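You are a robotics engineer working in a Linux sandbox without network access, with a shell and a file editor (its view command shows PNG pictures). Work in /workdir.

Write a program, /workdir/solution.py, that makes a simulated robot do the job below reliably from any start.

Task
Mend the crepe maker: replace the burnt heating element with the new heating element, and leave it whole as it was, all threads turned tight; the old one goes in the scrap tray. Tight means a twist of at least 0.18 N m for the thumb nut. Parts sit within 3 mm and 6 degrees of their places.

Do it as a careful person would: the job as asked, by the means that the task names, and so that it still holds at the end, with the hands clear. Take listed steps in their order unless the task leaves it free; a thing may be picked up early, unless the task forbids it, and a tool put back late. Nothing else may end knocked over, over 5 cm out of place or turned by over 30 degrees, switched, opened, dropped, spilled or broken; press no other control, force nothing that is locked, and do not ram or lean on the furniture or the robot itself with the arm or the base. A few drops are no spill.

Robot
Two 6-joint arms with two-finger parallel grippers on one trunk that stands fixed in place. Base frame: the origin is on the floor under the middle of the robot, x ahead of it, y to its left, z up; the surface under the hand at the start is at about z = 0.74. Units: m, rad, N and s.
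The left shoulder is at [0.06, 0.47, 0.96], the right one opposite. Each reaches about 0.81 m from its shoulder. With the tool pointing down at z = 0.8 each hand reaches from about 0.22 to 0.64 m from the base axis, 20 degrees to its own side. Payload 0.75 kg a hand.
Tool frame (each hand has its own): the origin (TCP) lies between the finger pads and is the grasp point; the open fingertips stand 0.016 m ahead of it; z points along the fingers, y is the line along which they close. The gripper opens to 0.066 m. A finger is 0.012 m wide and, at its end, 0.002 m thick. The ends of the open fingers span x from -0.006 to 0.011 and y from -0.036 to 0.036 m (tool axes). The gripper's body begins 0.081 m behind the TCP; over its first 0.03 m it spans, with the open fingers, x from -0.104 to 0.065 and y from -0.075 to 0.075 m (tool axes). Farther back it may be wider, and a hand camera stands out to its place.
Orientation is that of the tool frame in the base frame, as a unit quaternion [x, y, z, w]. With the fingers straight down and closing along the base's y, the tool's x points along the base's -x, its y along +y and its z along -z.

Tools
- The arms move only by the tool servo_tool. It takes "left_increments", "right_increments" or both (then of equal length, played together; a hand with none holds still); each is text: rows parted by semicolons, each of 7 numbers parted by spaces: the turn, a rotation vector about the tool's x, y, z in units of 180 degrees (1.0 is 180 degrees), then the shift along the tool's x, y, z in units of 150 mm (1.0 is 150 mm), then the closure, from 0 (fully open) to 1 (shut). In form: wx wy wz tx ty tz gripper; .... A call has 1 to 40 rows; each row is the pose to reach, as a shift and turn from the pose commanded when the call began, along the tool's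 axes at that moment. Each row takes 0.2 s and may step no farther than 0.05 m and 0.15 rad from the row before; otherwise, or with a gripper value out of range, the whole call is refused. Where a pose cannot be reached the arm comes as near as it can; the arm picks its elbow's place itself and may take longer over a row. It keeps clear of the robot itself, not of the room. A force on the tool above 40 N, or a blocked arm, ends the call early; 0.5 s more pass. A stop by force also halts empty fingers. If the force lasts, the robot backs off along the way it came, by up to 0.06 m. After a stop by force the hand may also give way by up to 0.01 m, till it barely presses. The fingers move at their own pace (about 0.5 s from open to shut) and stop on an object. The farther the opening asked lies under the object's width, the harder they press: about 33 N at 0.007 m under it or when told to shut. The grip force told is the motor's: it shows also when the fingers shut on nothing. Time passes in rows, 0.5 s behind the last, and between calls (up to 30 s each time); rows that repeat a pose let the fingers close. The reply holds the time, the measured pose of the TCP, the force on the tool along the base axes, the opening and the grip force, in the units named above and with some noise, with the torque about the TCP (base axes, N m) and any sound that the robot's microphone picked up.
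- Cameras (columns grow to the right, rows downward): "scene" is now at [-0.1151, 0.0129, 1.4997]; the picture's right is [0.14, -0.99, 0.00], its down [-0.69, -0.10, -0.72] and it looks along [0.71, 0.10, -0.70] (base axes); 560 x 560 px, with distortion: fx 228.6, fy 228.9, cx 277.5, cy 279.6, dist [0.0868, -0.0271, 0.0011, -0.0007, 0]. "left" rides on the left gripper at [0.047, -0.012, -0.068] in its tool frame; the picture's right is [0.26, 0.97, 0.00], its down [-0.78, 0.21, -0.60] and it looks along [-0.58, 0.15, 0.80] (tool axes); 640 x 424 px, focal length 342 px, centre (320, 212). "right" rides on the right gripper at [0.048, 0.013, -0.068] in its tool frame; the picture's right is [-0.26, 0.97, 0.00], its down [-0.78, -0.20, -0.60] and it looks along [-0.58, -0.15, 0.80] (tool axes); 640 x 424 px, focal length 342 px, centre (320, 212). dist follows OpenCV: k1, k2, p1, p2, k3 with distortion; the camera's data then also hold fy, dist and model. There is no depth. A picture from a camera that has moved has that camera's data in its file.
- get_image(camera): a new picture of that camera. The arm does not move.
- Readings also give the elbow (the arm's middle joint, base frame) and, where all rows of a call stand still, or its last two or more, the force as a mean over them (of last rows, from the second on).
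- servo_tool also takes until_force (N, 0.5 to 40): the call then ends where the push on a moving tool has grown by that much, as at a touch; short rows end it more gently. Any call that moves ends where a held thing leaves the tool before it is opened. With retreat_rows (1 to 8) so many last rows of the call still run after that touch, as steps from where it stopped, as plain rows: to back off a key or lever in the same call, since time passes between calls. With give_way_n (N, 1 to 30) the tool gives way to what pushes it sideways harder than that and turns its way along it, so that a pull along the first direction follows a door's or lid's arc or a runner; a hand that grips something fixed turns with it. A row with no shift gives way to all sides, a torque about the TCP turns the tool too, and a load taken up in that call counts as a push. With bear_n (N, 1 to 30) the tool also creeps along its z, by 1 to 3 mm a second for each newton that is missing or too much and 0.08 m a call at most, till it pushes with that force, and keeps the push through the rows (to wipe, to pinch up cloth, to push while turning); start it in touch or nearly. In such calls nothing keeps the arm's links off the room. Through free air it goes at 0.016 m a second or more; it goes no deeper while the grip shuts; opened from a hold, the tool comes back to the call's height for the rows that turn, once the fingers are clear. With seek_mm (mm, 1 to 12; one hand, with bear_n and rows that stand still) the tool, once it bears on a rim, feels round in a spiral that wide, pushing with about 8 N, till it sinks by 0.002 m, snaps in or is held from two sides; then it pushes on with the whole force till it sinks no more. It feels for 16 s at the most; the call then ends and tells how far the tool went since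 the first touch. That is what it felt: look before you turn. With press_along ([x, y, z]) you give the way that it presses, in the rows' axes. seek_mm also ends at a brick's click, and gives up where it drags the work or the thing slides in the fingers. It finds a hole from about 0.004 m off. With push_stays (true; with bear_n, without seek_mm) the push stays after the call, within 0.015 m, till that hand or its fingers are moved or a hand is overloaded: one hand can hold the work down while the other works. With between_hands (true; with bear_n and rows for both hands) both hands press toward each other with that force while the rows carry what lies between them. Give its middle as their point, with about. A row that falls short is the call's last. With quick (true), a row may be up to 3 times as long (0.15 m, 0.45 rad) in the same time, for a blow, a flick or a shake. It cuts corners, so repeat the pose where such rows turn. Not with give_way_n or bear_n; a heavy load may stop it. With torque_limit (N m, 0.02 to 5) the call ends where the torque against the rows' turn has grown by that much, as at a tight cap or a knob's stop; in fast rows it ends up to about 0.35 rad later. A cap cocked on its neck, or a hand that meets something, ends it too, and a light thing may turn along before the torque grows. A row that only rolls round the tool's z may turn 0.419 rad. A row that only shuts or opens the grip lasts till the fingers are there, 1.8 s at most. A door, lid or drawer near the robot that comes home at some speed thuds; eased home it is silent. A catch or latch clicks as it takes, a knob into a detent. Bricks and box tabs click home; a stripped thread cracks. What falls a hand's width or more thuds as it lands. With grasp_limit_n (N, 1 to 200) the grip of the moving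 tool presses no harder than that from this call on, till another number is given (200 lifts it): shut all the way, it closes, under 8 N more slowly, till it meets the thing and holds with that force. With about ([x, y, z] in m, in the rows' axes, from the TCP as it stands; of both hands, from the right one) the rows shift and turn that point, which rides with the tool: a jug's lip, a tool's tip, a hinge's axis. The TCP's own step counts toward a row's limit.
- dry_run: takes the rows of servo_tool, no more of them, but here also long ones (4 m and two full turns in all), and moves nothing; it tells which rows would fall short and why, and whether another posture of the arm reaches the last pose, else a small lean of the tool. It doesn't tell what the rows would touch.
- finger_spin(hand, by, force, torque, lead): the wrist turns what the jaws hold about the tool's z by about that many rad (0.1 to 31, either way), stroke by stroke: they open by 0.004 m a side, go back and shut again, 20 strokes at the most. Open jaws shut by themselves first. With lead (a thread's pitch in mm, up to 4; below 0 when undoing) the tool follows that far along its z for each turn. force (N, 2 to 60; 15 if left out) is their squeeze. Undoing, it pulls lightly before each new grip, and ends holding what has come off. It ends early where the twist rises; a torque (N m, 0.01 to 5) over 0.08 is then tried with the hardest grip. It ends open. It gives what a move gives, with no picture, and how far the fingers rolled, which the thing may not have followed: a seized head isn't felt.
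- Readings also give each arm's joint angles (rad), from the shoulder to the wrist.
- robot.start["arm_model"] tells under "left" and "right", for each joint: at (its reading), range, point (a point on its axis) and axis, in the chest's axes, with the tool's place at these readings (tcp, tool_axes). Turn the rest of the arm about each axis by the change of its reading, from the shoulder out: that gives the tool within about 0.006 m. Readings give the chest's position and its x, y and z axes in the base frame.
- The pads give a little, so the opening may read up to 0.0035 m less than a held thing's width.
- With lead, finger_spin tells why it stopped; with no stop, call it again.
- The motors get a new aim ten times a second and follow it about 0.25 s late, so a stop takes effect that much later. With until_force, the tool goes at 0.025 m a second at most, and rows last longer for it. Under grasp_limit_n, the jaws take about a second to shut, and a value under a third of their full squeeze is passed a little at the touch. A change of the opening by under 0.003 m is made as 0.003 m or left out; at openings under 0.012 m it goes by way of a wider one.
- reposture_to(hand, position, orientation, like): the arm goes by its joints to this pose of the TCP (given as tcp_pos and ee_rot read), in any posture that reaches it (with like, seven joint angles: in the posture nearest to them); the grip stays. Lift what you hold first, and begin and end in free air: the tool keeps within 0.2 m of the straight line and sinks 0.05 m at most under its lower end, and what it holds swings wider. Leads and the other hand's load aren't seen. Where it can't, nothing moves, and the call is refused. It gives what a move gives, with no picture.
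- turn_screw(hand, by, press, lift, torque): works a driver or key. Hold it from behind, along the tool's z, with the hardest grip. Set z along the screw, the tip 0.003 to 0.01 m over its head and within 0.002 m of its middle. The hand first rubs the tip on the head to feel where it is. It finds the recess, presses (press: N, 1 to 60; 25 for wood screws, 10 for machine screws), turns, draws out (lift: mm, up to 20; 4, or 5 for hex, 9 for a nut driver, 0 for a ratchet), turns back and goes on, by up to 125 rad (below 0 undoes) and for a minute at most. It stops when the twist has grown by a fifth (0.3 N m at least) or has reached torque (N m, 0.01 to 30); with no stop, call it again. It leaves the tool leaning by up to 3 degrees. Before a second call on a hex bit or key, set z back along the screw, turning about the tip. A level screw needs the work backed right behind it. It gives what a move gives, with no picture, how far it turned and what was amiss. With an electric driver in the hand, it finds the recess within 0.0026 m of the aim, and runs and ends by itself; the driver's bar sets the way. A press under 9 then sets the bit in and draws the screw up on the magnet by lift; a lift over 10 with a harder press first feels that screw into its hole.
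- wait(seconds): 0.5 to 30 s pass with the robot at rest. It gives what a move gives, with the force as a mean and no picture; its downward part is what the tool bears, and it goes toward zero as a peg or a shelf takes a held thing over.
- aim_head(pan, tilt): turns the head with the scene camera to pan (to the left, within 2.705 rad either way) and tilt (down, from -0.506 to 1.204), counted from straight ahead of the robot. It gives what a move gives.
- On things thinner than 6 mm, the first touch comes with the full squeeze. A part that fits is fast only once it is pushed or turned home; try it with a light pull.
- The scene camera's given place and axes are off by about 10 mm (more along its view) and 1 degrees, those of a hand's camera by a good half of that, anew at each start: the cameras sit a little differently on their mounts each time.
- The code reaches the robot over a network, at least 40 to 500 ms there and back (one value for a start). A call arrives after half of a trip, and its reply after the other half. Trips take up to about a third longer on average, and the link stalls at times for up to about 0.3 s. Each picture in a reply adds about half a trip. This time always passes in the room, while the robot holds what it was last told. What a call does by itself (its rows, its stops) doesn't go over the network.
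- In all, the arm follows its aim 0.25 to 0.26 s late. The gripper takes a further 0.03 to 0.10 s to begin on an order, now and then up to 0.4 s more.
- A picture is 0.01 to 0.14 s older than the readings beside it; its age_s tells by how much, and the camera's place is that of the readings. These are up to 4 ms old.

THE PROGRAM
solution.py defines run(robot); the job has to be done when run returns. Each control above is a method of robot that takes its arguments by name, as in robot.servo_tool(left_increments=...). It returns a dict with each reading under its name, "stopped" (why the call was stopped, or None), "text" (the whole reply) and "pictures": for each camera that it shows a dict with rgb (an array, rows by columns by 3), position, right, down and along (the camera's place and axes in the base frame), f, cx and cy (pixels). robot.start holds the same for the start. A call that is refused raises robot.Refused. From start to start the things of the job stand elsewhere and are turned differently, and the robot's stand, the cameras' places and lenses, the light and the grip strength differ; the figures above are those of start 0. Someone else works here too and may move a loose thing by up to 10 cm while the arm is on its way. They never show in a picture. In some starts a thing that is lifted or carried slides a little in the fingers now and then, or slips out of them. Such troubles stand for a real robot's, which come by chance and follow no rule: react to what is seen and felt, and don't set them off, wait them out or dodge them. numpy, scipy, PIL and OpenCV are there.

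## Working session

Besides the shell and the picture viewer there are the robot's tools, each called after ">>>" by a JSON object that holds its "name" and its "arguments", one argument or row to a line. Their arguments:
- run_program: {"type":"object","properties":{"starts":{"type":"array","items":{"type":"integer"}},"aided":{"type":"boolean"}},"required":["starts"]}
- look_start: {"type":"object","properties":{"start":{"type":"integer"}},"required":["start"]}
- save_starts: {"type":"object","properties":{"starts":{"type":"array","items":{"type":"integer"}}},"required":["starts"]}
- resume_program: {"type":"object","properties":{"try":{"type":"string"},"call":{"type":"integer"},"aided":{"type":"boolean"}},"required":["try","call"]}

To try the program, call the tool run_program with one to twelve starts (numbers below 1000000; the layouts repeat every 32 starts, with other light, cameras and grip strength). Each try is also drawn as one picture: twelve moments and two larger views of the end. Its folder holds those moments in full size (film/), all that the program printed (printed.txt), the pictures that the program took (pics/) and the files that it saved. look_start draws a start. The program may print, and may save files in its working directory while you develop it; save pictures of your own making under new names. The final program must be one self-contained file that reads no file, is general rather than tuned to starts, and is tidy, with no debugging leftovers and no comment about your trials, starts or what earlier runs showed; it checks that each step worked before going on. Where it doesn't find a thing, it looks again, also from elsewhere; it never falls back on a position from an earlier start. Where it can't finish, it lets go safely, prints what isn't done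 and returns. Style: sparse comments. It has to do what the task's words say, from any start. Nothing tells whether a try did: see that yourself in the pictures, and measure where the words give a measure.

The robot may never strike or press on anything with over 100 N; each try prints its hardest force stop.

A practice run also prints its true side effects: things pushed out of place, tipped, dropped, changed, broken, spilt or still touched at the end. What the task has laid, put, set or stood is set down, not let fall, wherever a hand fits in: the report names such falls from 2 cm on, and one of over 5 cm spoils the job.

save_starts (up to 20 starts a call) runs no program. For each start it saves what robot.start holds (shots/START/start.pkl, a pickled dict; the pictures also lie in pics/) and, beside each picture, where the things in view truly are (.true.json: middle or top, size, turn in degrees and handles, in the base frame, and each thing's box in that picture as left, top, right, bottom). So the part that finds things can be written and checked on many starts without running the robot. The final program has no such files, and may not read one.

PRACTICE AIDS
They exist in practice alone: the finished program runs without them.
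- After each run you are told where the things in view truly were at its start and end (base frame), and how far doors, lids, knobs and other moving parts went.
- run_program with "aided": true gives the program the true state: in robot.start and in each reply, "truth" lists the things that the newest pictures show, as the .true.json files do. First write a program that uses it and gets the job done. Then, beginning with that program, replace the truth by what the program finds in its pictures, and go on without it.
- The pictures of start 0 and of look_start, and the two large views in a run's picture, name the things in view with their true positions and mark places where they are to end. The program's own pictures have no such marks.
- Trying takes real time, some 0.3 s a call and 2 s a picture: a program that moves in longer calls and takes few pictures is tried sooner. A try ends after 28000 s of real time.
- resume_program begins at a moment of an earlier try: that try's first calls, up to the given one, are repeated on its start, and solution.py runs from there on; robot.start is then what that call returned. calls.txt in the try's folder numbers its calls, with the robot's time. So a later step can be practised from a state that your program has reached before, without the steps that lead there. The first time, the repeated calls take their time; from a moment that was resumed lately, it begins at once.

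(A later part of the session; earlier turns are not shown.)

```bash
cd /workdir/dev; cat src/45_table.py src/50_planner.py; cat devhead.py devrun.py src/90_run.py
```

```text
# ---------------------------------------------------------------- the table, from the scene camera

CELL = 0.005
GRID = np.stack(np.meshgrid(np.arange(0.1, 1.1, CELL), np.arange(-1.1, 1.1, CELL), [TABLE], indexing='ij'), -1)[:, :, 0]


def cells(P):
    index = np.round((P[..., :2] - GRID[0, 0, :2]) / CELL).astype(int)
    return np.clip(index[..., 0], 0, GRID.shape[0] - 1), np.clip(index[..., 1], 0, GRID.shape[1] - 1)


def distances(mask):
    return np.minimum(cv2.distanceTransform((~mask).astype(np.uint8), cv2.DIST_L2, 5), 1000) * CELL


def opened(mask, width):
    kernel = cv2.getStructuringElement(cv2.MORPH_ELLIPSE, (int(width / CELL) | 1,) * 2)
    return cv2.morphologyEx(mask.astype(np.uint8), cv2.MORPH_OPEN, kernel) > 0


def stretch(flags, index):
    """The first and last index of the unbroken run of true flags round an index."""
    gaps = np.flatnonzero(~flags)
    return gaps[gaps < index].max(initial=-1) + 1, gaps[gaps > index].min(initial=len(flags)) - 1


class Table:
    """A top view of the table: its edges, the red tray, grey rings, and how far each place is from other things."""

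    def __init__(self, pic, known, M):
        uv = pic.pixel(GRID)
        r, g, b = cv2.split(np.log(cv2.GaussianBlur(pic.sample(uv, pic.rgb).astype(np.float32), (0, 0), 0.7) + 3))
        hidden = np.zeros(g.shape, np.uint8)
        for points in known:
            shadow = np.array(cells(pic.on_level(pic.pixel(points), TABLE))[::-1]).T
            cv2.fillConvexPoly(hidden, cv2.convexHull(shadow), 1)
        hidden = distances(hidden > 0) < 0.025
        beside = ~hidden & (np.abs(GRID[..., :2] - M[:2, 3]) < (0.08, 0.5)).all(-1)
        self.light, self.grey, red = (c - np.median(c[beside]) for c in (g, b - r, r - g))
        wood = (np.abs(self.grey) < 0.25) & (np.abs(red) < 0.15) & (self.light > -0.8) & pic.usable(uv)
        red = opened(red > 0.45, 0.03)
        hidden |= distances(red) < 0.035
        other = opened(~(wood | hidden), 0.06)
        i, j = cells(M[:3, 3])
        front = stretch(other[:, j - 80:j + 80].mean(1) < 0.4, i - 20)[0]
        right, left = stretch(other[front + 6:front + 46].mean(0) < 0.6, j)
        self.low, self.high = GRID[front + 1, right + 1, :2], GRID[-1, left - 1, :2]
        top = distances(~self.over(GRID)) > 0.03
        self.room = distances(opened(other & top, 0.05))
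        self.bare = top & ~hidden
        self.tray = self.find_tray(red & top)

    def over(self, P, overhang=0.0):
        return ((P[..., :2] > self.low - overhang) & (P[..., :2] < self.high + overhang)).all(-1)

    def find_tray(self, red):
        blobs = [b for b in cv2.findContours(red.astype(np.uint8), cv2.RETR_EXTERNAL, cv2.CHAIN_APPROX_NONE)[0]
                 if 0.025 < cv2.contourArea(b) * CELL ** 2 < 0.08]
        if not blobs:
            return None
        (j, i), _, angle = cv2.minAreaRect(max(blobs, key=cv2.contourArea))
        return flat(*GRID[round(i) - 2, round(j)], wrap(-4 * angle * DEG) / 4)

    def rings(self):
        """Likely poses of an element: a thin grey ring on bare wood, with a light block on it."""
        r = np.hypot(*np.mgrid[-20:21, -20:21]) * CELL / MM
        ring, around = np.abs(r - 72) < 5, (np.abs(r - 72) > 12) & (r < 96)
        grey = np.clip(self.grey, -0.1, 0.3)
        score = cv2.filter2D(grey, -1, ring / ring.sum() - 1.5 * around / around.sum()) * self.bare
        peaks = np.argwhere((score == cv2.dilate(score, np.ones((21, 21)))) & (score > 0.05))
        block, poses = cv2.GaussianBlur(grey * (self.light > -0.15), (0, 0), 2.5), []
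        for i, j in sorted(peaks, key=lambda k: -score[tuple(k)])[:3]:
            options = np.array([flat(*GRID[i, j], yaw) for yaw in np.arange(0, 360, 5) * DEG])
            poses.append(options[block[cells(options[:, :3] @ (0, -0.075, 0, 1) + 0.008 * X)].argmax()])
        return poses


# ---------------------------------------------------------------- the parts, and where they can be held and laid

PAD = np.array([0.0026, 0, 0.016])
CLEAR = TABLE + 0.19
HAND_BOXES = np.array([[(-104, -75, -160), (70, 75, -81)], [(-35, -60, -81), (75, 60, -45)]]) * MM
HAND_CORNERS = np.array([(x, y, hi[2]) for lo, hi in HAND_BOXES for x in (lo[0], hi[0]) for y in (lo[1], hi[1])])
HAND_RIM = np.array([(x, y, -0.09) for x in (-0.104, -0.02, 0.07) for y in (-0.075, 0, 0.075)])
MAKER_FOOT = patch(147, -117, 117)
MAKER_SHADE = np.vstack([MAKER_FOOT, patch(177, -28, 28)])


def tips(p, yaw=0.0, pitch=0.0):
    return down(p, yaw, pitch) @ tf(-PAD)


def raised(T):
    return up(max(0.0, CLEAR - T[2, 3])) @ T


def opening_for(width, spare=1.0):
    return width + min(0.008 + 0.01 * min(spare, 1), 0.8 * width)


def finger_points(opening):
    P = np.vstack([finger_corners(min(opening, OPEN), back) for back in range(0, 61, 15)]) * MM
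    return np.vstack([P, P * (1, -1, 1)])


def bearing(arm, point):
    return np.arctan2(*(point - shoulder(arm.side))[1::-1])


class Part:
    """A part: the room it needs on the table, its seat in the maker, the spot where it is held and its size there (mm)."""

    def __init__(self, name, shape, foot, seat=(0, 0, 0), spot=(0, 0, 0), size=(0, 0, 0), alike=1, pitches=(), weight=0.0):
        self.name, self.shape, self.foot, self.weight, self.middle = name, shape, foot, weight, MIDDLES[shape]
        self.seat, self.spot, self.size = tf(np.array(seat) * MM), np.array(spot) * MM, np.array(size) * MM
        self.width, self.heart = self.size[1], np.maximum(self.spot, (-1, -1, 0.005))
        self.turns = [rz(2 * np.pi * k / alike) for k in range(alike)]
        yaws = (0, np.pi) if alike == 1 else (0,)
        self.upright = [tips(self.spot, yaw) for yaw in yaws]
        self.grips = self.upright + [tips(self.heart, yaw, pitch) for pitch in pitches for yaw in yaws]
        self.pose, self.park = None, None
        self.fitted, self.astray = True, False

    @property
    def centre(self):
        return apply(self.pose, self.middle)

    def span(self, grip):
        """Its width between the fingers."""
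        return self.size[np.abs(grip[:3, 1]).argmax()]

    def rest(self, pose):
        """The attitude in which it comes to rest from a pose."""
        return max(RESTS[self.shape], key=lambda A: A[2, :3] @ pose[2, :3])

    def tumbled(self, pose):
        return self.rest(pose)[2, 2] < 0.9

    def variants(self, pose):
        """A pose; for a round part, those that are the same to it and have the y axis level."""
        if self.shape is not NUT:
            return [pose]
        yaws = np.arange(12) * np.pi / 6 if abs(pose[2, 2]) > 0.94 else [np.arctan2(pose[1, 2], pose[0, 2])]
        return [flat(*apply(pose, self.middle), yaw) @ ry(tilt_of(pose)) @ tf(-self.middle) for yaw in yaws]

    def grounded(self, attitude, core=None):
        """The pose, relative to a place on the table, in which the part (or its core) touches it in this attitude."""
        T = tf(w=rotvec(attitude)) @ tf(-self.middle)
        return up(-(core or self.shape).cloud(T)[:, 2].min()) @ T


class Planner:
    def __init__(self, robot):
        self.rig = Rig(robot)
        self.arms = self.left, self.right = self.rig.left, self.rig.right
        self.plate = Part('plate', PLATE, np.vstack([hoops(20, 50, 80, 109), patch(177, -35, 35)]), (0, 0, 72.5),
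                          (167, 0, 29.5), (19.5, 55.4, 20.4), weight=5.2)
        self.nuts = [Part(name + ' thumb nut', NUT, hoops(14, 32), (x, 0, z), (0, 0, 10), (27, 27, 18), 12, (0.3, 0.6, -0.3))
                     for name, x, z in (('left', -130, 109), ('right', 130, 109), ('inner', 0, 84.4))]
        self.bar = Part('clamp bar', BAR, np.vstack([patch(80, -10, 10), patch(15, -28, 28)]), (0, 0, 74.4), (0, 0, 3),
                        (160, 20, 10), pitches=(0.3, -0.3, 0.6))
        self.old, self.new = (Part(name + ' element', ELEMENT, np.vstack([hoops(74), patch(20, -105, -47)]), (0, 0, 66),
                                   (0, -75, 11), (39.8, 25.7, 24), pitches=(0.2, 0.35, 0.5, 0.6, 0.7, -0.3, -0.6))
                              for name in ('burnt', 'new'))
        self.tray = Part('scrap tray', TRAY, patch(110, -108, 108), alike=4)
        self.new.fitted = self.tray.fitted = False
        self.parts = [self.plate, self.new, self.old, self.bar, *self.nuts, self.tray]
        self.table, self.home, self.makers = None, None, {}

    def seat(self, part):
        return self.rig.anchor @ part.seat

    def maker(self, parts=None):
        """The shape of the housing with these parts, or with those that are fitted now."""
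        parts = tuple(p for p in self.parts if p.fitted) if parts is None else tuple(parts)
        if parts not in self.makers:
            self.makers[parts] = Shape().join(HOUSING)
            for part in parts:
                self.makers[parts].join(part.shape, part.seat[:3, 3])
        return self.makers[parts]

    def lying(self, *besides):
        return [p for p in self.parts if not p.fitted and p.pose is not None and p not in besides
                and all(arm.load is not p for arm in self.arms)]

    def things(self, *besides):
        """The shapes and poses of the maker and of the parts that lie about."""
        return [(self.maker(), self.rig.anchor)] + [(p.shape, p.pose) for p in self.lying(self.tray, *besides)]

    def footprints(self, *besides):
        return [apply(self.rig.anchor, MAKER_SHADE)] + [apply(p.pose, p.foot) for p in self.lying(*besides)]

    def can(self, arm, T, spare=1.0, things=(), opening=OPEN):
        """Whether a hand can come down to T, clear of the table, of what stands on it and of these things."""
        if not arm.reaches(T, raised(T), raised(T @ up(-0.035)), (T + raised(T)) / 2, spare=spare):
            return False
        fingers = finger_points(opening)
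        if apply(T, np.vstack([fingers, HAND_CORNERS]))[:, 2].min() < TABLE + 0.5 * MM:
            return False
        if self.table.room[cells(apply(T, HAND_RIM))].min() < 0.012 * spare:
            return False
        for shape, P in things:
            if np.any(shape.distance(apply(inv(P) @ T, fingers)) < spare * (0.005 - 0.15 * fingers[:, 2])):
                return False
            Q = shape.cloud(inv(T) @ P)
            if any(((Q > lo - 0.012 * spare) & (Q < hi + 0.012 * spare)).all(1).any() for lo, hi in HAND_BOXES):
                return False
        return True

    def holdable(self, arm, part, P, grip, spare=1.0, M=None):
        """Of the poses that are all the same as P for this part, the one that suits the wrist best, or None."""
        cover = [] if part in (self.bar, self.nuts[2]) else [self.plate, *self.nuts[:2]]
        things = self.things(part) if M is None else [(self.maker(cover), M)]
        poses = sorted((P @ turn for turn in part.turns), key=lambda Q: abs(np.nan_to_num(arm.solve(Q @ grip)[5])))
        return next((Q for Q in poses if self.can(arm, Q @ grip, spare, things, opening_for(part.span(grip), spare))), None)

    def grips_at(self, arm, part, P, grips=None, spare=1.0, M=None):
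        return [G for G in (part.grips if grips is None else grips) if self.holdable(arm, part, P, G, spare, M) is not None]

    def handle_grip(self, arm, *places, M=None, spare=1.0):
        """How a hand can hold its handle of the plate at all of these places, or None."""
        things = [(HOUSING, self.rig.anchor if M is None else M)]
        for pitch in (0.2, 0.35, 0.5, 0.62, 0.72):
            grip = tips(self.plate.spot * (-arm.side, 1, 1), np.pi * (arm.side < 0), pitch)
            if all(self.can(arm, P @ grip, spare, things) for P in places):
                return grip
        return None

    def room_beside(self, taken):
        mask = np.zeros(GRID.shape[:2], bool)
        mask[cells(np.vstack(taken))] = True
        return np.minimum(distances(mask), self.table.room)

    def free_places(self, foot, near, yaws, taken, gap, overhang=0.0, reach=0.4):
        """Level poses at which a footprint is clear of the points taken, the nearest and the first yaws first."""
        room, middles = self.room_beside(taken), GRID[::3, ::3].reshape(-1, 3)
        middles = middles[(norm(middles[:, :2] - near) < reach) & self.table.over(middles)]
        found = []
        for k, yaw in enumerate(yaws):
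            P = middles[:, None] + apply(rz(yaw), foot)
            free = middles[self.table.over(P, overhang).all(1) & (room[cells(P)].min(1) > gap)]
            found += [(cost + 0.004 * k, *p, yaw) for cost, p in zip(norm(free[:, :2] - near), free)]
        return (flat(*row[1:]) for row in sorted(found))

    def plate_park(self, M, spare=1.0):
        """Where both hands can set the plate down, to the right of the maker at M."""
        seat = M @ self.plate.seat
        if any(self.handle_grip(arm, seat, M=M, spare=spare) is None for arm in self.arms):
            return None
        taken = [apply(M, MAKER_FOOT)] + [apply(p.pose, p.foot) for p in self.lying(self.plate, self.new)]
        places = self.free_places(self.plate.foot, (self.table.low[0] + 0.12, M[1, 3] - 0.44),
                                  np.array([-90, -82, -98, -74, -106]) * DEG, taken, 0.014, 0.012, 0.25)
        return next((P for P in places if all(self.handle_grip(arm, seat, P, M=M, spare=spare) is not None
                                              for arm in self.arms)), None)

    def parks(self, M, spare, stray=None):
        """Places for a stray part and for all that still have to be laid aside while the maker stands at M, or None."""
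        found, beside = {}, apply(M, (-0.2, 0, 0))[:2]
        if self.plate.fitted and self.old.fitted:
            found[self.plate] = self.plate_park(M, spare)
            if found[self.plate] is None:
                return None
        wanted = [p for p in (self.new, self.old, self.bar, *self.nuts)
                  if p.park is None or p is stray or (p.fitted and self.old.fitted)]
        for part in wanted:
            others = {**{p: p.pose for p in self.lying(*wanted)}, **found}
            taken = [apply(M, MAKER_SHADE)] + [apply(P, p.foot) for p, P in others.items()]
            yaws = np.array([-90, 90, 0, 180, -45, 135, 45, -135][:8 // len(part.turns) or 1]) * DEG
            places = self.free_places(part.foot, beside, yaws, taken, 0.01 + 0.006 * spare, -0.03 * spare * (part.shape is NUT))
            found[part] = next((P for P in places if self.grips_at(self.left, part, P, part.grips[:1], spare, M)), None)
            if found[part] is None:
                return None
        return found

    def plan_parks(self, stray=None):
        parks = next(filter(None, (self.parks(self.rig.anchor, spare, stray) for spare in (1.0, 0.7, 0.4))), {})
        for part, place in parks.items():
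            part.park = place
        log('parks', {p.name: mmdeg(P)[[0, 1, 5]].tolist() for p, P in parks.items()})
        if self.plate.park is None:
            raise Trouble('there is no room to lay the parts aside')

    def workable(self, M, spare):
        nuts = [tips((M @ nut.seat)[:3, 3], yaw_of(M)) for nut in self.nuts]
        return all(self.can(self.left, T, spare) for T in nuts) and self.parks(M, spare) is not None

    def bench(self):
        """A pose of the maker, before the left arm, that leaves leeway for the work."""
        front, left = self.table.low[0], self.table.high[1]
        near = (front + 0.14 - 0.2 * max(0, front - 0.25), np.clip(left - 0.46, 0.19, 0.235))
        yaws = np.array([-97, -90, -104]) * DEG
        places = list(self.free_places(MAKER_FOOT, near, yaws, self.footprints()[1:], 0.01, 0.018, 0.1))
        for spare in (1.3, 0.9, 0.5):
            for M in places[:4] + places[4:100:8]:
                if self.workable(M, spare):
                    return M
        return None


# ---------------------------------------------------------------- development only
import pickle, os, time
np.set_printoptions(precision=4, suppress=True, linewidth=200)
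LOGF = open('log.txt', 'a'); LOG = []; NPIC = [0]
def log(*a):
    print(*a, file=LOGF, flush=True)
def say(*a):
    log('**', *a)
    if str(a[0]).startswith(('!!', 'Trace')): print(*a)
def extra(r):
    return ' | '.join(l for l in r['text'].split('\n') if not l.startswith(('left_', 'right_', 'chest', 'head', 'clock')) and 'joints allow' not in l)
def mmdeg(T):
    return np.round(twist(T) * [1e3, 1e3, 1e3, 1 / DEG, 1 / DEG, 1 / DEG], 1)
NCALL = [0]; T0 = time.time()
START = int(os.getcwd().split('start')[-1]) if 'start' in os.getcwd() else -1
def _call(self, tool, **kw):
    r = getattr(self.robot, tool)(**kw); NCALL[0] += 1
    self.now = {**self.now, **r}
    hs = [h for h in SIDE if h + '_increments' in kw or kw.get('hand') == h] or (list(SIDE) if tool == 'wait' else [])
    opts = {k: (v if 'incr' not in k else v.count(';') + 1) for k, v in kw.items()}
    s = '#%d %.1f %s %s' % (NCALL[0], r.get('clock', 0), tool[:6], ' '.join('%s=%s' % (k.replace('_increments', ''), v) for k, v in opts.items()))
    for h in hs:
        a = getattr(self, h)
        s += ' %s%s F%s T%s op %.1f/%.0f' % (h[0].upper(), np.round(a.pose[:3, 3] * 1e3, 1), r[h + '_force'], r[h + '_wrist_torque'], r[h + '_opening'] * 1e3, r[h + '_grip_force'])
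    log(s, r.get('stopped') or '', extra(r), 'rt%d' % (time.time() - T0))
    return r
Rig.call = _call
def _picture(self, camera):
    r = self.robot.get_image(camera=camera); NCALL[0] += 1
    NPIC[0] += 1; self.now = {**self.now, **r}
    if NPIC[0] == 1: log(list(r))
    arm = getattr(self, camera, None)
    pickle.dump(dict(pic={**r['pictures'][camera], 'rgb': cv2.imencode('.jpg', r['pictures'][camera]['rgb'], [1, 95])[1]}, anchor=self.anchor, cam=camera, last={k: v for k, v in self.now.items() if k != 'pictures'}, truth=r.get('truth'), call=NCALL[0],
                     mount=arm and arm.mount, error=arm and arm.error), open('v%03d.pkl' % NPIC[0], 'wb'))
    self.truth = r.get('truth')
    log('#%d pic %d %s' % (NCALL[0], NPIC[0], camera))
    return Picture(r['pictures'][camera])
Rig.picture = _picture
def dump_state(job, name):
    rig = job.rig; plain = lambda o: {k: (v.name if k == 'load' and v else v) for k, v in vars(o).items() if k not in ('rig', 'shape', 'foot', 'grips', 'upright', 'middle', 'turns', 'seat', 'spot', 'width', 'weight')}
    st = dict(arms={h: plain(getattr(rig, h)) for h in SIDE}, parts={p.name: plain(p) for p in job.parts}, home=job.home, table=job.table and vars(job.table), call=NCALL[0], rig={k: getattr(rig, k) for k in ('state', 'doubt', 'anchor')})
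    pickle.dump(st, open('state_%s.pkl' % name, 'wb')); log('STATE', name, 'call', NCALL[0], 'rt', int(time.time() - T0))
def load_state(job, path):
    st = pickle.load(open(path, 'rb')); rig = job.rig
    for h in SIDE:
        arm = getattr(rig, h); vars(arm).update(st['arms'][h])
        arm.load = next((p for p in job.parts if p.name == arm.load), None)
    vars(rig).update(st['rig']); job.home = st['home']; job.table = Table.__new__(Table); vars(job.table).update(st['table'])
    for p in job.parts: vars(p).update(st['parts'][p.name])
    NCALL[0] = st['call']
def things(rig, *names):
    return [t['centre'] + [t['yaw'], t['tilt']] for t in getattr(rig, 'truth', None) or [] if any(n in t['name'] for n in names) and 'centre' in t]
def truth(rig, name, t=None):
    return [flat(*x['centre'][:2], x['foot_top_z'][0], x['yaw'] * DEG) for x in (t or rig.truth) if x['name'] == name]

_play = Rig.play
def play(self, aims, free=False, **o):
    q0 = {a: (a.q, a.joints_of(a.aim)) for a in aims}
    r = _play(self, aims, free, **o)
    with open('moves.pkl', 'ab') as f:
        for a, p in aims.items():
            pickle.dump(dict(call=NCALL[0], arm=a.name, free=free, q0=q0[a][0], aim0=q0[a][1], cmd=[inverse(a.side, T) for T in p if np.ndim(T)], q=a.q, F=a.read('force'), T=a.read('wrist_torque'), ok=r, op=a.opening), f)
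    return r
Rig.play = play


RESUME = @RESUME@
def run(robot):
    import traceback
    job = Job(robot); rig = job.rig
    steps = job.steps() + [("retire", job.retire)]; first, last = 0, @LAST@
    if RESUME:
        first = RESUME[1]; load_state(job, '/workdir/runs/%s_start%d/state_%d.pkl' % (RESUME[0], START, first))
    for k in range(first, min(last, len(steps))):
        name, step = steps[k]
        for attempt in range(@TRIES@):
            try:
                if attempt: job.recover()
                step(); break
            except (Trouble, robot.Refused) as t:
                say('!! %s: %s (call %d)' % (name, t, NCALL[0]))
            except Exception:
                say(traceback.format_exc()); return
        else:
            return
        dump_state(job, k + 1)
    print('end', NCALL[0], rig.now['clock'], int(time.time() - T0))


def run(robot):
    job = Job(robot)

    def attempt(name, step, tries):
        for count in range(tries):
            try:
                if count:
                    job.recover()
                step()
                return True
            except (Trouble, robot.Refused) as trouble:
                print('%s: %s' % (name, trouble))
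        return False

    steps = job.steps()
    while steps and attempt(*steps[0], tries=6):
        steps.pop(0)
    undone = [name for name, _ in steps]
    if not attempt('take the hands away', job.retire, tries=3):
        undone.append('take the hands away')
    print('Not done: ' + '; '.join(undone) if undone else 'Done.')
```

```bash
cd /workdir/dev; cat src/55_looking.py src/65_nuts.py
```

```text
# ---------------------------------------------------------------- looking

HEAD_POSES = [(0.0, 0.8), (0.3, 0.9), (-0.3, 0.9)]


class Looking(Planner):
    maker_missed = False

    def rest(self, *arms):
        """Takes hands out of the way and out of the scene camera's view."""
        poses = {arm: down((0.2, 0.7 * arm.side, 0.99), 0.5 * arm.side) for arm in arms}
        routes = {arm: arm.route(T, CLEAR) for arm, T in poses.items() if norm((T - arm.pose)[:3, 3]) > 0.05}
        if routes:
            self.rig.move(routes, free=True)

    def alone(self, arm):
        self.rest(*(other for other in self.arms if other is not arm))

    def face(self, arm, target, distance, turn=0.0, low=False):
        """Points the camera of an empty hand at a target, if the arm can: from above, or from low down and aslant."""
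        pitches = (0.2, 0, 0.4) * low + (-0.15, 0, 0.2, 0.4, 0.6, 0.8)
        views = [arm.view(target, distance, bearing(arm, target) + t, p) for t in (turn, turn / 2, 0) for p in pitches]
        for T in [T for T in views if low and self.can(arm, T, 1.5, self.things())] + [raised(T) for T in views]:
            if self.can(arm, T, 0.7):
                self.alone(arm)
                arm.grip = 0.0
                arm.swing(T, CLEAR)
                return True
        return False

    def see_load(self, arm, pic):
        for spread, reach in ((HELD, 18), (4 * HELD, 60)):
            fit = find(pic, arm.load.shape, arm.load_pose, spread, reach=reach)
            log('load %.2f %d' % (fit.share, fit.count), reach, mmdeg(inv(arm.carried) @ fit.T), 'tilt %.1f' % (tilt_of(pic.pose @ fit.T) / DEG))
            if fit.share > (0.56 if arm.load is self.plate else 0.65):
                arm.carried = fit.T
                return True
        return False

    def see(self, arm, need=False, moved=False):
        """Looks with a hand's camera, and notes where its load is and, if it shows, the maker."""
        pic, M = arm.look(), self.rig.anchor
        load_seen = not arm.load or self.see_load(arm, pic)
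        hiding = [(arm.load.shape, arm.load_pose)] if arm.load else []
        tries = [(ROUGH, 84)] if moved or arm.views < 2 else [(TRACKED, 12), (ROUGH, 60)][:1 + need]
        for spread, reach in tries:
            fit = find(pic, self.maker(), M, spread, hiding, reach)
            pic.maker_seen = fit.share > 0.66 and fit.count > (120 if reach > 20 else 70)
            if pic.maker_seen:
                if moved:
                    self.rig.set_anchor(M)
                arm.learn(pic, fit, 0.3 * MM if reach != 60 else 10 * MM)
                break
        log('maker %.2f %d' % (fit.share, fit.count), reach, mmdeg(inv(M) @ self.rig.anchor), mmdeg(inv(self.rig.anchor) @ pic.pose @ fit.T))
        if need and not (pic.maker_seen and load_seen):
            self.maker_missed = load_seen
            raise Trouble('the %s is not where it was expected' % ('maker' if load_seen else arm.load.name))
        return pic

    def match(self, pic, part, guess, spread, reach=18, hiding=()):
        """Fits a part near a guess: level if that will do, else at any tilt."""
        fit = Fit(guess, None)
        if tilt_of(guess) < 0.3:
            fit = find(pic, part.shape, levelled(guess, part.middle), spread, hiding, reach)
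        if fit.share < 0.85 and not part.fitted and part is not self.tray:
            tilted = find(pic, part.shape, guess, LOOSE, hiding, reach)
            fit = tilted if tilted.count > 1.12 * fit.count else fit
        return fit

    def is_twin(self, part, P):
        """Whether a part of the same shape is known to be at P."""
        poses = [self.seat(p) if p.fitted else p.pose for p in self.parts if p is not part and p.shape is part.shape]
        return any(Q is not None and norm(apply(P - Q, part.middle)) < 0.016 for Q in poses)

    def spot(self, arm, pic, part, spread=LYING, reach=18, guess=None):
        """Finds a part near where it is thought to be."""
        guess = part.pose if guess is None else guess
        fit = self.match(pic, part, guess, spread, reach)
        P = pic.pose @ fit.T
        log('spot', part.name, '%.2f %d' % (fit.share, fit.count), mmdeg(inv(guess) @ P))
        if fit.share < (0.68 if tilt_of(guess) < 0.3 else 0.6) or fit.count < 30 or self.is_twin(part, P):
            return False
        points = part.shape.cloud()
        nearest = points[norm(apply(P, points) - arm.pose[:3, 3]).argmin()]
        part.pose, part.astray = levelled(P, nearest) if part.fitted or tilt_of(P) < 3 * DEG else P, False
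        return True

    def lose(self, part, where):
        part.fitted, part.astray = False, True
        raise Trouble('the %s is not %s' % (part.name, where))

    # the scene camera

    def scene(self, attempt=0):
        self.rest(*self.arms)
        if attempt:
            pan, tilt = HEAD_POSES[attempt - 1]
            self.rig.call('aim_head', pan=pan, tilt=tilt)
        return self.rig.picture('scene')

    def find_maker(self):
        """Finds the maker with the scene camera, and then from near by. It has its socket toward the robot."""
        poses = [tf((0.55, 0, TABLE)) @ A for A in attitudes(range(-175, 0, 7), [0])]
        for attempt in range(len(HEAD_POSES) + 1):
            pic, shape = self.scene(attempt), self.maker()
            guesses = scan(pic, shape, poses, (0.25, 0.6), 5)
            fit = max((find(pic, shape, T, FAR) for T in guesses), key=lambda f: f.share * f.count)
            log('scene maker %.2f %d' % (fit.share, fit.count), mmdeg(pic.pose @ fit.T))
            if fit.share < 0.55:
                continue
            self.rig.set_anchor(pic.pose @ fit.T)
            self.table = self.read_table(pic)
            seen = [self.face(self.left, apply(self.rig.anchor, (x, 0, 0.1)), distance, turn)
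                    and self.see(self.left, moved=x == 0).maker_seen
                    for x, distance, turn in ((0, 0.33, 0), (0.02, 0.26, -0.9), (-0.1, 0.2, 1.0))]
            if sum(seen) >= 2:
                self.table, self.maker_missed = self.read_table(pic), False
                return
        raise Trouble('the maker cannot be found')

    def read_table(self, pic):
        """Sets the scene camera's aim right by the maker, and maps the table."""
        M, shape, middle = self.rig.anchor, self.maker(), (0, 0, 0.07)
        fit = find(pic, shape, M, FAR)
        log('table: maker %.2f %d' % (fit.share, fit.count), mmdeg(inv(M) @ pic.pose @ fit.T))
        if fit.share > 0.55:
            pic.pose = pic.pose @ tf(w=np.cross(unit(apply(fit.T, middle)), unit(apply(inv(pic.pose) @ M, middle))))
        return Table(pic, [shape.cloud(M)] + [PLATE.cloud(p.pose) for p in self.lying() if p is self.plate], M)

    def suggested(self, part):
        """Where the last scene picture shows something like the part."""
        twins = [p.pose for p in self.lying(part) if p.shape is part.shape]
        poses = self.table.rings() if part.shape is ELEMENT else [self.table.tray] if part is self.tray else []
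        return [P for P in poses if P is not None and all(norm((P - Q)[:2, 3]) > 0.05 for Q in twins)]

    def survey(self, *parts):
        for attempt in range(len(HEAD_POSES) + 1):
            if attempt or not parts:
                self.table = self.read_table(self.scene(max(0, attempt - 1)))
            if all(self.suggested(part) for part in parts):
                for part in parts:
                    part.pose, part.astray = self.suggested(part)[0], True
                log('table', self.table.low, self.table.high, [mmdeg(part.pose) for part in parts])
                return
        raise Trouble('the %s cannot be found' % ' or the '.join(part.name for part in parts))

    # finding a part that has gone astray

    def recognise(self, pic, part, near, size, least=0.35):
        """The pose of a part that rests, in any attitude and on anything, within size of a point; or None.
        least is the share of it that has to be in view."""
        shape, core, things = part.shape, CORES.get(part.shape, part.shape), self.things(part)
        for other, P in things:
            pic.blank(other, P)
        heights = [0] if part is self.tray else np.arange(0, 0.125, 0.03 if core is shape else 0.015)
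        poses = [tf((*near[:2], TABLE + h)) @ part.grounded(A, core) for h in heights for A in ATTITUDES[shape]]
        poses = [P for P in poses if apply(P, part.middle)[2] < TABLE + 0.16]
        guesses = scan(pic, core, poses, size, 5 if shape is NUT else 9, 12, 0.0 if core is shape else 0.35)
        fits = [self.match(pic, part, P if core is shape else spin(pic, shape, core, P), LYING * (1, 1, 4, 2, 2, 2), 18, things)
                for P in guesses]
        for fit in sorted(fits, key=lambda f: -f.merit):
            P = pic.pose @ fit.T
            gaps = [shape.cloud(P)[:, 2].min() - TABLE] + [other.distance(shape.cloud(inv(T) @ P)).min() for other, T in things]
            shown = in_view(pic, shape, P, things)
            log('seek', part.name, '%.2f %d shown %.2f gap %.1f' % (fit.share, fit.count, shown, min(gaps) * 1e3), np.round(apply(P, part.middle) * 1e3), 'tilt %.0f' % (tilt_of(P) / DEG))
            if (fit.share > (0.62 if part in (self.plate, self.tray) else 0.68) and fit.count > 25 and shown > least
                    and -0.02 < min(gaps) < 0.014 and not self.is_twin(part, P)):
                return P
        return None

    def guesses(self, part):
        """Where it was, where the scene camera suggests, and round about."""
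        middle = np.r_[part.centre[:2], TABLE]
        yield middle
        if part.shape is ELEMENT or part is self.tray:
            self.survey()
            yield from (P[:3, 3] for P in self.suggested(part))
        for radius, count in ((0.09, 4), (0.2, 7), (0.34, 10)):
            for angle in (np.arange(count) + 0.5) * 2 * np.pi / count:
                yield middle + radius * rz(angle)[:3, 0]

    def search(self, part):
        """Looks for a part with the hand cameras, and makes sure of it from another side."""
        far, near = {NUT: (0.28, 0.16), BAR: (0.28, 0.25), ELEMENT: (0.32, 0.3)}.get(part.shape, (0.34, 0.31))
        mark = part.heart if part.shape is ELEMENT else part.middle
        for point in self.guesses(part):
            arms = sorted(self.arms, key=lambda arm: norm(point - shoulder(arm.side)))
            aim = np.minimum(point, (self.table.low[0] + 0.36, 1, 1))
            arm = self.table.over(point, 0.03) and next((arm for arm in arms if self.face(arm, aim, far)), None)
            P = self.recognise(self.see(arm), part, point, 0.13) if arm else None
            for turn in () if P is None else (0.9, -0.9, 0.2):
                centre = apply(P, part.middle)
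                if part is self.tray:
                    Q = P
                elif self.face(arm, centre, near, turn, low=part.shape is NUT):
                    Q = self.recognise(self.see(arm), part, centre, 0.035, 0.35 if part is self.plate else 0.6)
                else:
                    break
                if Q is not None and norm(apply(Q - P, mark)) < 0.03:
                    flipped = part is self.bar and Q[2, 2] > 0.7 and Q[:3, 0] @ part.pose[:3, 0] < 0
                    Q = levelled(Q, part.middle) if tilt_of(Q) < 3 * DEG else Q
                    part.pose, part.astray = Q @ rz(np.pi * flipped), False
                    log('found', part.name, mmdeg(part.pose))
                    return
                P = P if Q is None else Q
        raise Trouble('the %s cannot be found' % part.name)


# ---------------------------------------------------------------- the thumb nuts

ROLL_END = 2.85
PERCH, STUD_TIP = 6 * MM, 14 * MM
ASTRIDE = 0.04
ORIGIN = np.zeros(3)


def rolled(A, angle, shift=0.0):
    n = int(abs(angle) / 0.415) + 1
    return [up(shift * k / n) @ A @ rz(angle * k / n) for k in range(1, n + 1)]


class Nuts(Fitting):
    def over(self, nut, roll, lift=0.0):
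        """The left hand upright round a nut, its last joint at roll."""
        T = tips(apply(nut.pose, nut.spot) + lift * Z)
        return T @ tf(PAD) @ rz(self.left.solve(T)[5] - roll) @ tf(-PAD)

    def straddle(self, nut, roll):
        arm = self.left
        self.alone(arm)
        nut.pose = self.seat(nut)
        arm.grip = closure(ASTRIDE)
        arm.swing(self.over(nut, roll, 0.026), CLEAR)
        pic = self.see(arm)
        if not self.spot(arm, pic, nut, TRACKED * (2, 2, 2, 1, 1, 1), 40, self.seat(nut)):
            self.lose(nut, 'on its stud')
        arm.line(self.over(nut, roll), step=0.012)

    def centre(self, nut, roll):
        """Brings the open fingers round a nut, and tells how far it stands over its seat."""
        arm = self.left
        if abs(arm.q[5] - roll) > 0.5 or arm.opening < ASTRIDE - 0.005:
            arm.fingers(ASTRIDE)
            self.straddle(nut, roll)
        if not self.spot(arm, arm.look(), nut, TRACKED * (1.5, 1.5, 1.5, 1, 1, 1)):
            self.lose(nut, 'on its stud')
        for _ in range(3):
            if np.all(np.abs(apply(inv(arm.pose) @ nut.pose, nut.spot) - PAD) < [0.002, 0.003, 0.002]):
                break
            arm.line(self.over(nut, roll))
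        log('risen %.1f' % ((nut.pose - self.seat(nut))[2, 3] * 1e3))
        return (nut.pose - self.seat(nut))[2, 3]

    def on_axis(self, nut):
        """The command that puts the hand's axis on the nut's."""
        return tf((nut.pose - self.left.pose)[:3, 3] * (1, 1, 0)) @ self.left.read_pose()

    def stroke(self, nut, angle, back=True):
        """Shuts the fingers and turns; then opens them and turns back."""
        A = self.on_axis(nut)
        steps = [0.0, A] + rolled(A, angle, 0.001 if angle < 0 else -0.002)
        nut.pose = up(-angle / (2 * np.pi) * 0.9 * MM) @ nut.pose
        return self.rig.play({self.left: steps + ([ASTRIDE] + rolled(steps[-1], -angle) if back else [])})

    def turn_back(self, angle):
        self.rig.play({self.left: [ASTRIDE] + rolled(self.left.aim, angle)})

    def unscrew(self, nut):
        arm = self.left
        self.straddle(nut, -ROLL_END)
        for count in range(16):
            risen = self.centre(nut, -ROLL_END)
            nearly = count >= 6 or (risen > 5.5 * MM and count > 0)
            if not self.stroke(nut, -2 * ROLL_END, back=not nearly) or not nearly:
                continue
            if arm.holds(nut.width):
                arm.line(up(0.007) @ arm.pose, free=False)
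                say('lift', count, arm.read('force'))
                if arm.read('force')[2] > -9:
                    self.attach(arm, nut, tf(apply(arm.pose, PAD) - nut.spot))
                    return self.lift(arm)
                self.rig.ease(arm)
            self.turn_back(2 * ROLL_END)
        raise Trouble('the %s does not come off' % nut.name)

    def perch(self, nut):
        """Sets a nut on its stud, the camera looking across the maker."""
        arm, inward = self.left, -np.sign(nut.seat[0, 3])
        self.offer(nut, self.seat(nut) @ rz(np.pi / 2 - 0.8 * inward if inward else 0.8), STUD_TIP)
        self.slip_on({arm: ORIGIN}, STUD_TIP)
        self.sink({arm: ORIGIN}, PERCH - MM)
        nut.pose, nut.fitted, nut.astray, arm.load = tf(arm.load_pose[:3, 3]), True, False, None
        self.rig.ease(arm)
        self.turn_back(arm.q[5] - ROLL_END)

    def wind(self, nut):
        """A slow stroke; where it meets resistance, twists on as hard as the grip allows and tells the torque."""
        arm, A = self.left, self.on_axis(nut)
        self.rig.play({arm: [0.0, A]})
        turns = [up(-0.001) @ A @ rz(2 * ROLL_END * k / 30) for k in range(1, 31)]
        if self.rig.play({arm: turns}, torque_limit=0.12):
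            self.turn_back(-2 * ROLL_END)
            return 0.0
        torque = 0.0
        while torque < 0.45 and arm.holds(nut.width) and len(turns) > 26 and arm.q[5] > -ROLL_END:
            self.rig.play({arm: [arm.aim @ rz(0.05)]})
            torque, turns = max(torque, arm.read('wrist_torque')[2]), turns[1:]
        self.turn_back(arm.q[5] - ROLL_END)
        return torque

    def tighten(self, nut):
        torque = 0.0
        for count in range(16):
            risen = self.centre(nut, ROLL_END)
            friction = min(abs(self.left.read('wrist_torque')[2]), 0.14) if count else 0.14
            if torque > friction + 0.22 and risen < 1.2 * MM:
                say('tight', nut.name, count, torque, friction, '%.1f' % (risen * 1e3))
                return self.left.line(up(0.035) @ self.left.pose)
            if risen > 1.5 * MM and count < 7:
                self.stroke(nut, 2 * ROLL_END)
            else:
                torque = self.wind(nut)
        raise Trouble('the %s does not get tight' % nut.name)
```

```bash
cd /workdir/dev; cat src/60_handling.py
```

```text
# ---------------------------------------------------------------- taking and putting

LEANS = (0.4, 0.55, 0.72, 0.1)
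ALONG_BAR = (0, 0.03, -0.03, 0.065, -0.065)


class Handling(Looking):
    hemmed_in = None

    def attach(self, arm, part, pose):
        arm.load, arm.carried, arm.span = part, inv(arm.camera(arm.q)) @ pose, arm.opening
        part.fitted = False

    def take(self, arm, part, grip, spare=1.0):
        """Grips a part, in its seat or where it lies, at the tool pose grip in the part's frame."""
        self.alone(arm)
        arm.grip = closure(opening_for(max(part.span(grip), 0.018), spare))
        arm.swing(part.pose @ grip @ up(-0.042), CLEAR)
        for last in (False, False, True):
            pic = self.see(arm, need=part.fitted)
            if part.fitted:
                part.pose = self.seat(part)
            if not self.spot(arm, pic, part, *((TRACKED, 18) if part.fitted else (LYING, 40))):
                self.lose(part, 'where it was')
            miss = twist(inv(part.pose @ grip) @ arm.pose)
            if last or (norm(miss[:2]) < 0.006 and norm(miss[3:]) < 0.12):
                break
            arm.line(part.pose @ grip @ up(-0.038))
        part.astray = not part.fitted
        arm.approach(part.pose @ grip)
        arm.fingers(0)
        if not arm.holds(part.span(grip)):
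            raise Trouble('the fingers missed the %s' % part.name)
        self.attach(arm, part, part.pose)

    def lift(self, arm, height=0.03):
        arm.line(up(height) @ arm.pose, step=0.012)
        self.see(arm)

    def take_up(self, arm, part, grip, spare):
        """Takes and lifts a part that lies loose; one that sits badly in the fingers is set back."""
        self.take(arm, part, grip, spare)
        self.lift(arm)
        x, y, z = apply(inv(arm.pose) @ arm.load_pose @ grip, PAD) - PAD
        if abs(x) > 0.013 or z > 0.002 + 0.28 * part.size[2]:
            self.let_go(arm)
            raise Trouble('the %s sat badly in the fingers' % part.name)

    def carry(self, arm, P):
        """Swings the load to the pose P, high enough to pass over the maker."""
        hang = arm.pose[2, 3] - arm.load.shape.cloud(arm.load_pose)[:, 2].min()
        arm.swing(arm.placing(P), max(CLEAR, TABLE + 0.14 + hang))

    def release(self, arm):
        part = arm.load
        part.pose, part.astray, arm.load = arm.load_pose, True, None
        arm.fingers(opening_for(arm.opening))
        arm.line(arm.pose @ up(-0.035))

    def put(self, arm, place):
        part = arm.load
        self.carry(arm, up(0.016) @ place)
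        if arm.read('force')[2] > 14:
            raise Trouble('the %s has come down on something' % part.name)
        self.see(arm)
        arm.line(arm.placing(up(0.0005) @ place), step=0.006, free=False)
        self.release(arm)
        if tilt_of(place) < 0.01:
            self.spot(arm, arm.look(), part, guess=place)

    def lay(self, arm, places):
        """Puts what a hand holds down at the first of the places that it reaches."""
        grip = inv(arm.load_pose) @ arm.pose
        for spare, place in ((s, P) for s in (0.8, 0.2) for P in places):
            over = self.holdable(arm, arm.load, up(0.005) @ place, grip, spare)
            if over is not None:
                return self.put(arm, up(-0.005) @ over)
        raise Trouble('there is no place within reach for the %s' % arm.load.name)

    def let_go(self, *arms):
        """Lowers what the hands hold till it is borne, wherever that is, and opens them."""
        for _ in range(30):
            before = [arm.pose for arm in arms]
            if min(apply(T, PAD)[2] for T in before) < TABLE + 0.008:
                break
            self.rig.play({arm: arm.path([up(-0.008) @ arm.pose]) for arm in arms})
            if any((T - arm.pose)[2, 3] < 0.003 or arm.read('force')[2] > 10 for arm, T in zip(arms, before)):
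                break
        self.rig.ease(*arms)
        for arm in arms:
            self.release(arm)

    def pick(self, arm, part, grips, spare):
        """Takes a part from where it lies with the first of the grips that the arm can use."""
        for grip in grips:
            pose = self.holdable(arm, part, part.pose, grip, spare)
            if pose is not None:
                part.pose = pose
                self.take_up(arm, part, grip, 2 * spare)
                return True
        return False

    def transfer(self, part, places):
        """Brings a part to one of the places or, where no grip serves at both ends, a stage nearer."""
        for spare in (1.0, 0.3):
            grips = {arm: [G for G in part.grips if any(self.grips_at(arm, part, P, [G], spare) for P in places)]
                     for arm in self.arms}
            for arm in self.arms:
                if self.pick(arm, part, grips[arm], spare):
                    return self.lay(arm, places)
            for giver, taker in ((a, b) for a in self.arms for b in self.arms if grips[b]):
                if self.hand_over(part, giver, taker, grips[taker], spare):
                    return
        self.resettle(part, self.pinches(part))

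    def hand_over(self, part, giver, taker, wanted, spare):
        """Lays a part where the taker can use one of the grips that it wants."""
        usable = self.grips_at(giver, part, part.pose, None, spare)
        near = part.pose[:2, 3] if giver is taker else (self.table.low[0] + 0.13, -0.06)
        yaws = np.array([-90, -120, 180, -150, -60, 150, -30, 90, 120, 0][:10 // len(part.turns) or 1]) * DEG
        gap, overhang = (0.02, 0.0) if spare > 0.5 else (0.01, 0.052 * (part.shape is ELEMENT))
        for P in self.free_places(part.foot, near, yaws, self.footprints(part), gap, overhang, 0.25) if usable else ():
            grips = self.grips_at(giver, part, P, usable, spare + 0.2)
            if grips and self.grips_at(taker, part, P, wanted, spare + 0.4):
                self.pick(giver, part, grips, spare)
                self.lay(giver, [P])
                return True
        return False

    def stow(self, part):
        """Sees to it that a part lies at its park."""
        for _ in range(6):
            self.ready(part)
            misses = [norm(apply(part.pose @ turn - part.park, part.foot)).max() for turn in part.turns]
            if min(misses) < 0.025 and self.grips_at(self.left, part, part.pose, part.upright, 0.1):
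                return
            self.plan_parks(part)
            self.transfer(part, [part.park])
        raise Trouble('the %s cannot be laid aside' % part.name)

    # parts that have fallen

    def ready(self, part):
        """Finds a part that has gone astray, and sets it upright if it has tumbled."""
        for _ in range(6):
            if part.astray:
                self.search(part)
            if not part.tumbled(part.pose):
                return
            self.resettle(part, self.turnings(part, part.pose), self.pinches(part))
        raise Trouble('the %s cannot be set upright' % part.name)

    def turnings(self, part, pose):
        """Ways to turn a tumbled part a stage toward upright: its pose, the grip, and the attitude to let it go in."""
        if part is self.bar:
            return [(pose, tf(part.middle) @ rx(-np.pi / 2) @ tips((x, 0, 0), yaw, pitch), rx(0.84))
                    for x in ALONG_BAR for pitch in (0, 0.3, -0.3, 0.6) for yaw in (0, np.pi)]
        tilt = tilt_of(pose)
        excess = tilt - np.pi / 2 * (tilt > 2)
        leans = [(a, b) for a in LEANS for b in LEANS if -0.1 < excess - a - b < 0.33]
        return [(P, tf(part.middle) @ ry(-tilt) @ T @ up(0.003 * (tilt < 2)), ry(tilt - before - after))
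                for before, after in sorted(leans, key=lambda ab: abs(excess - sum(ab))) for P in part.variants(pose)
                for T in (tips((0, 0, 0), 0, -before), tips((0, 0, 0), np.pi, before))]

    def pinches(self, part):
        """Ways to get a part out of a tight place, from any side, and to set it down the same way up."""
        frames = [(P, flat(*apply(P, part.heart + shift * X), np.arctan2(-x, y)) @ rx(np.arcsin(z)))
                  for shift in (ALONG_BAR if part is self.bar else [0]) for P in part.variants(part.pose)
                  for x, y, z in P[:3, :3].T[part.size < 0.05] if abs(z) < 0.75]
        if part.shape is NUT and len(frames) < 6:
            frames += [(frames[0][0], flat(*part.centre, yaw)) for yaw in np.arange(12) * np.pi / 12]
        return [(P, inv(P) @ frame @ rx(roll) @ tips((0, 0, 0), yaw, pitch) @ up(0.0025), part.rest(P))
                for roll in (0, 0.3, -0.3) for pitch in (0, 0.35, -0.35, 0.7, -0.7, 1.0)
                for P, frame in frames for yaw in (0, np.pi)]

    def handy(self, part, pose, spare):
        """Whether a part that lies at this pose can be taken on from there."""
        if not part.tumbled(pose):
            return any(self.grips_at(arm, part, pose, None, spare) for arm in self.arms)
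        return any(self.can(arm, P @ grip, spare, self.things(part), opening_for(part.span(grip)))
                   for P, grip, _ in self.turnings(part, pose)[:24] for arm in self.arms)

    def resettle(self, part, *choices):
        """Takes a part in the first of the ways that will do, and sets it down in the open, toward its park."""
        things, yaws = self.things(part), np.arange(12) * np.pi / 6
        leeways = (0.7, 0.02, -0.02), (0.25, 0.02, -0.02), (0.1, 0.008, 0.02 * (part.shape is not NUT))
        for ways, (spare, gap, overhang) in ((ways, leeway) for ways in choices for leeway in leeways):
            places = list(self.free_places(part.foot, part.park[:2, 3], yaws, self.footprints(part), gap, overhang, 0.9))
            places = [places[int(k)] for k in np.geomspace(1, len(places), 300) - 1] if places else []
            for arm, (pose, grip, attitude) in ((arm, way) for arm in self.arms for way in ways):
                if not self.can(arm, pose @ grip, spare, things, opening_for(max(part.span(grip), 0.018), spare)):
                    continue
                opening, held, rest = opening_for(part.span(grip)), part.grounded(attitude), part.grounded(part.rest(attitude))
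                held = up(MM + np.clip(-apply(held @ grip, finger_points(opening))[:, 2].min(), 0, 0.007)) @ held
                for P in places:
                    if self.can(arm, P @ held @ grip, spare + 0.2, things, opening) and self.handy(part, P @ rest, spare + 0.3):
                        part.pose = pose
                        self.take_up(arm, part, grip, spare)
                        return self.put(arm, P @ held)
        self.hemmed_in, part.astray = part, True
        raise Trouble('the %s is out of reach' % part.name)


# ---------------------------------------------------------------- fitting parts over pins

class Fitting(Handling):
    """holes names, for each arm at work, the point of the load that has to pass over a pin."""

    def borne(self, holes):
        """The pose of a load that is held by one hand or by two."""
        if len(holes) == 1:
            return next(iter(holes)).load_pose
        a, b = (apply(arm.load_pose, holes[arm]) for arm in self.arms)
        x = unit(b - a)
        P = flat(*(a + b) / 2, np.arctan2(x[1], x[0])) @ ry(-np.arcsin(x[2]))
        return P @ tf(-sum(holes.values()) / 2)

    def bring(self, holes, *places, step=0.006, free=True):
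        P, way = self.borne(holes), []
        for A, B in zip((P,) + places, places):
            move = twist(inv(A) @ B)
            n = int(max(norm(move[:3]) / step, norm(move[3:]) / 0.05)) + 1
            way += [blend(A, B, k / n) @ inv(P) for k in range(1, n + 1)]
        self.rig.move({arm: arm.checked([arm.solve(D @ arm.pose) for D in way]) for arm in holes}, free)

    def offset(self, arm, hole):
        """How far a hole of the load is from its place, along the maker's axes."""
        return apply(inv(self.seat(arm.load)) @ arm.load_pose, hole) - hole

    def shoulder_step(self, arm, hole, height):
        """The step of the shoulder alone that lowers a hole to a height over its place."""
        depth = max(0.0, self.offset(arm, hole)[2] - height)
        return np.eye(6)[1] * arm.joint_steps(apply(arm.load_pose, hole), -depth * Z)[1]

    def sink(self, holes, height):
        self.rig.move({arm: arm.nudged(self.shoulder_step(arm, hole, height)) for arm, hole in holes.items()})
        for arm in holes:
            self.see(arm)
        log('sunk', [np.round((self.offset(arm, hole)) * 1e3, 1) for arm, hole in holes.items()], [arm.read('force') for arm in holes])
        return max(self.offset(arm, hole)[2] for arm, hole in holes.items())

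    def aim_at(self, holes, mouth, oriented):
        """Hovers just over the pins' tips, and turns the wrists till the shoulders need only sink."""
        for _ in range(5):
            for arm in holes:
                self.see(arm, need=True)
            misses = {arm: mouth * Z - self.offset(arm, hole) for arm, hole in holes.items()}
            along, steps = np.mean([miss[0] for miss in misses.values()]), {}
            for arm, hole in holes.items():
                shift = self.rig.anchor[:3, :3] @ (along, *misses[arm][1:])
                turn = wrap(yaw_of(self.rig.anchor) - yaw_of(arm.load_pose)) if oriented else None
                step = arm.joint_steps(apply(arm.load_pose, hole), shift, turn)
                step[1] *= 1 + 2 * MM / shift[2] if shift[2] < -3.2 * MM else 0
                steps[arm] = step * (np.abs(step) > [1, 0, 1, 2.2e-3, 2.2e-3, 5e-3])
            log('aim', [np.round(m * 1e3, 1) for m in misses.values()], [np.round(s * 1e3, 1) for s in steps.values()])
            if not np.any(list(steps.values())):
                return
            self.rig.move({arm: arm.nudged(step) for arm, step in steps.items()})

    def feel_round(self, holes, radius, oriented):
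        """Circles with the wrists while the load bears on the pins."""
        t = np.arange(1, 19) / 18
        path = np.vstack([np.c_[np.cos(16 * t), np.sin(16 * t), 0 * t, np.sin(11 * t) / 0.09] * (radius * t)[:, None], np.zeros(4)])
        aims = {}
        for arm, hole in holes.items():
            start, point = arm.joints_of(arm.aim), apply(arm.load_pose, hole)
            steps = [arm.joint_steps(point, p[:3], p[3] if oriented else None) * (0, 0, 0, 1, 1, 1) for p in path]
            aims[arm] = [forward(arm.side, start + step) for step in steps]
        self.rig.move(aims)

    def slip_on(self, holes, mouth, oriented=False, deep=False):
        """Lowers the load till its holes have passed the tips of their pins, at the height mouth over its seat."""
        part = next(iter(holes)).load

        def passes(depth):
            return (self.sink(holes, mouth - depth) < mouth - 0.002
                    and (not deep or self.sink(holes, mouth - 0.011) < mouth - 0.006))

        for attempt in range(4):
            seat = self.seat(part)
            if part.shape is NUT:
                seat = flat(*seat[:3, 3], yaw_of(self.borne(holes)))
            self.bring(holes, up(mouth + 0.008) @ seat, free=attempt == 0)
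            self.aim_at(holes, mouth, oriented)
            if passes(0.005):
                return
            self.feel_round(holes, (3 + attempt) * MM, oriented)
            if passes(0.0035):
                return
        raise Trouble('the %s does not go on' % part.name)

    def offer(self, part, seat, mouth):
        """Carries a part with the left hand to over its pins."""
        arm = self.left
        self.ready(part)
        grips = [G for G in part.upright if self.can(arm, seat @ G, 0.5)]
        if not self.pick(arm, part, grips, 0.3):
            self.stow(part)
            if not self.pick(arm, part, grips, 0.1):
                raise Trouble('the %s is out of reach' % part.name)
        self.carry(arm, up(mouth + 0.02) @ seat)
        self.see(arm, need=True)
        if tilt_of(inv(arm.load_pose) @ arm.pose) < np.pi - 0.12:
            raise Trouble('the %s is askew in the fingers' % part.name)

    def leave_seated(self, arm):
        part = arm.load
        self.rig.ease(arm)
        self.release(arm)
        part.fitted, part.astray = True, False
        self.check_seated(arm, part)

    def check_seated(self, arm, part):
        pic = self.see(arm)
        fit = find(pic, part.shape, self.seat(part), TRACKED * (1, 1, 1, 3, 3, 3), [(HOUSING, self.rig.anchor)])
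        P = inv(self.seat(part)) @ pic.pose @ fit.T
        spot = part.spot * (-arm.side, 1, 1)
        say('seated', part.name, '%.2f' % fit.share, mmdeg(P), np.round((apply(P, spot) - spot) * 1e3, 1))
        if fit.share < 0.55 or np.any(np.abs(apply(P, spot) - spot) > (0.004, 0.004, 0.0028)) or tilt_of(P) > 4 * DEG:
            part.pose = pic.pose @ fit.T
            self.lose(part, 'down in its seat')

    def look_up(self, part):
        """Finds a part that has gone astray, which may have dropped into its seat."""
        if part.astray:
            self.search(part)
            x, y, z = apply(inv(self.seat(part)) @ part.pose, part.middle) - part.middle
            part.fitted = np.hypot(x, y) < 0.005 and abs(z) < (0.017 if part.shape is NUT else 0.003) and tilt_of(part.pose) < 0.15
```

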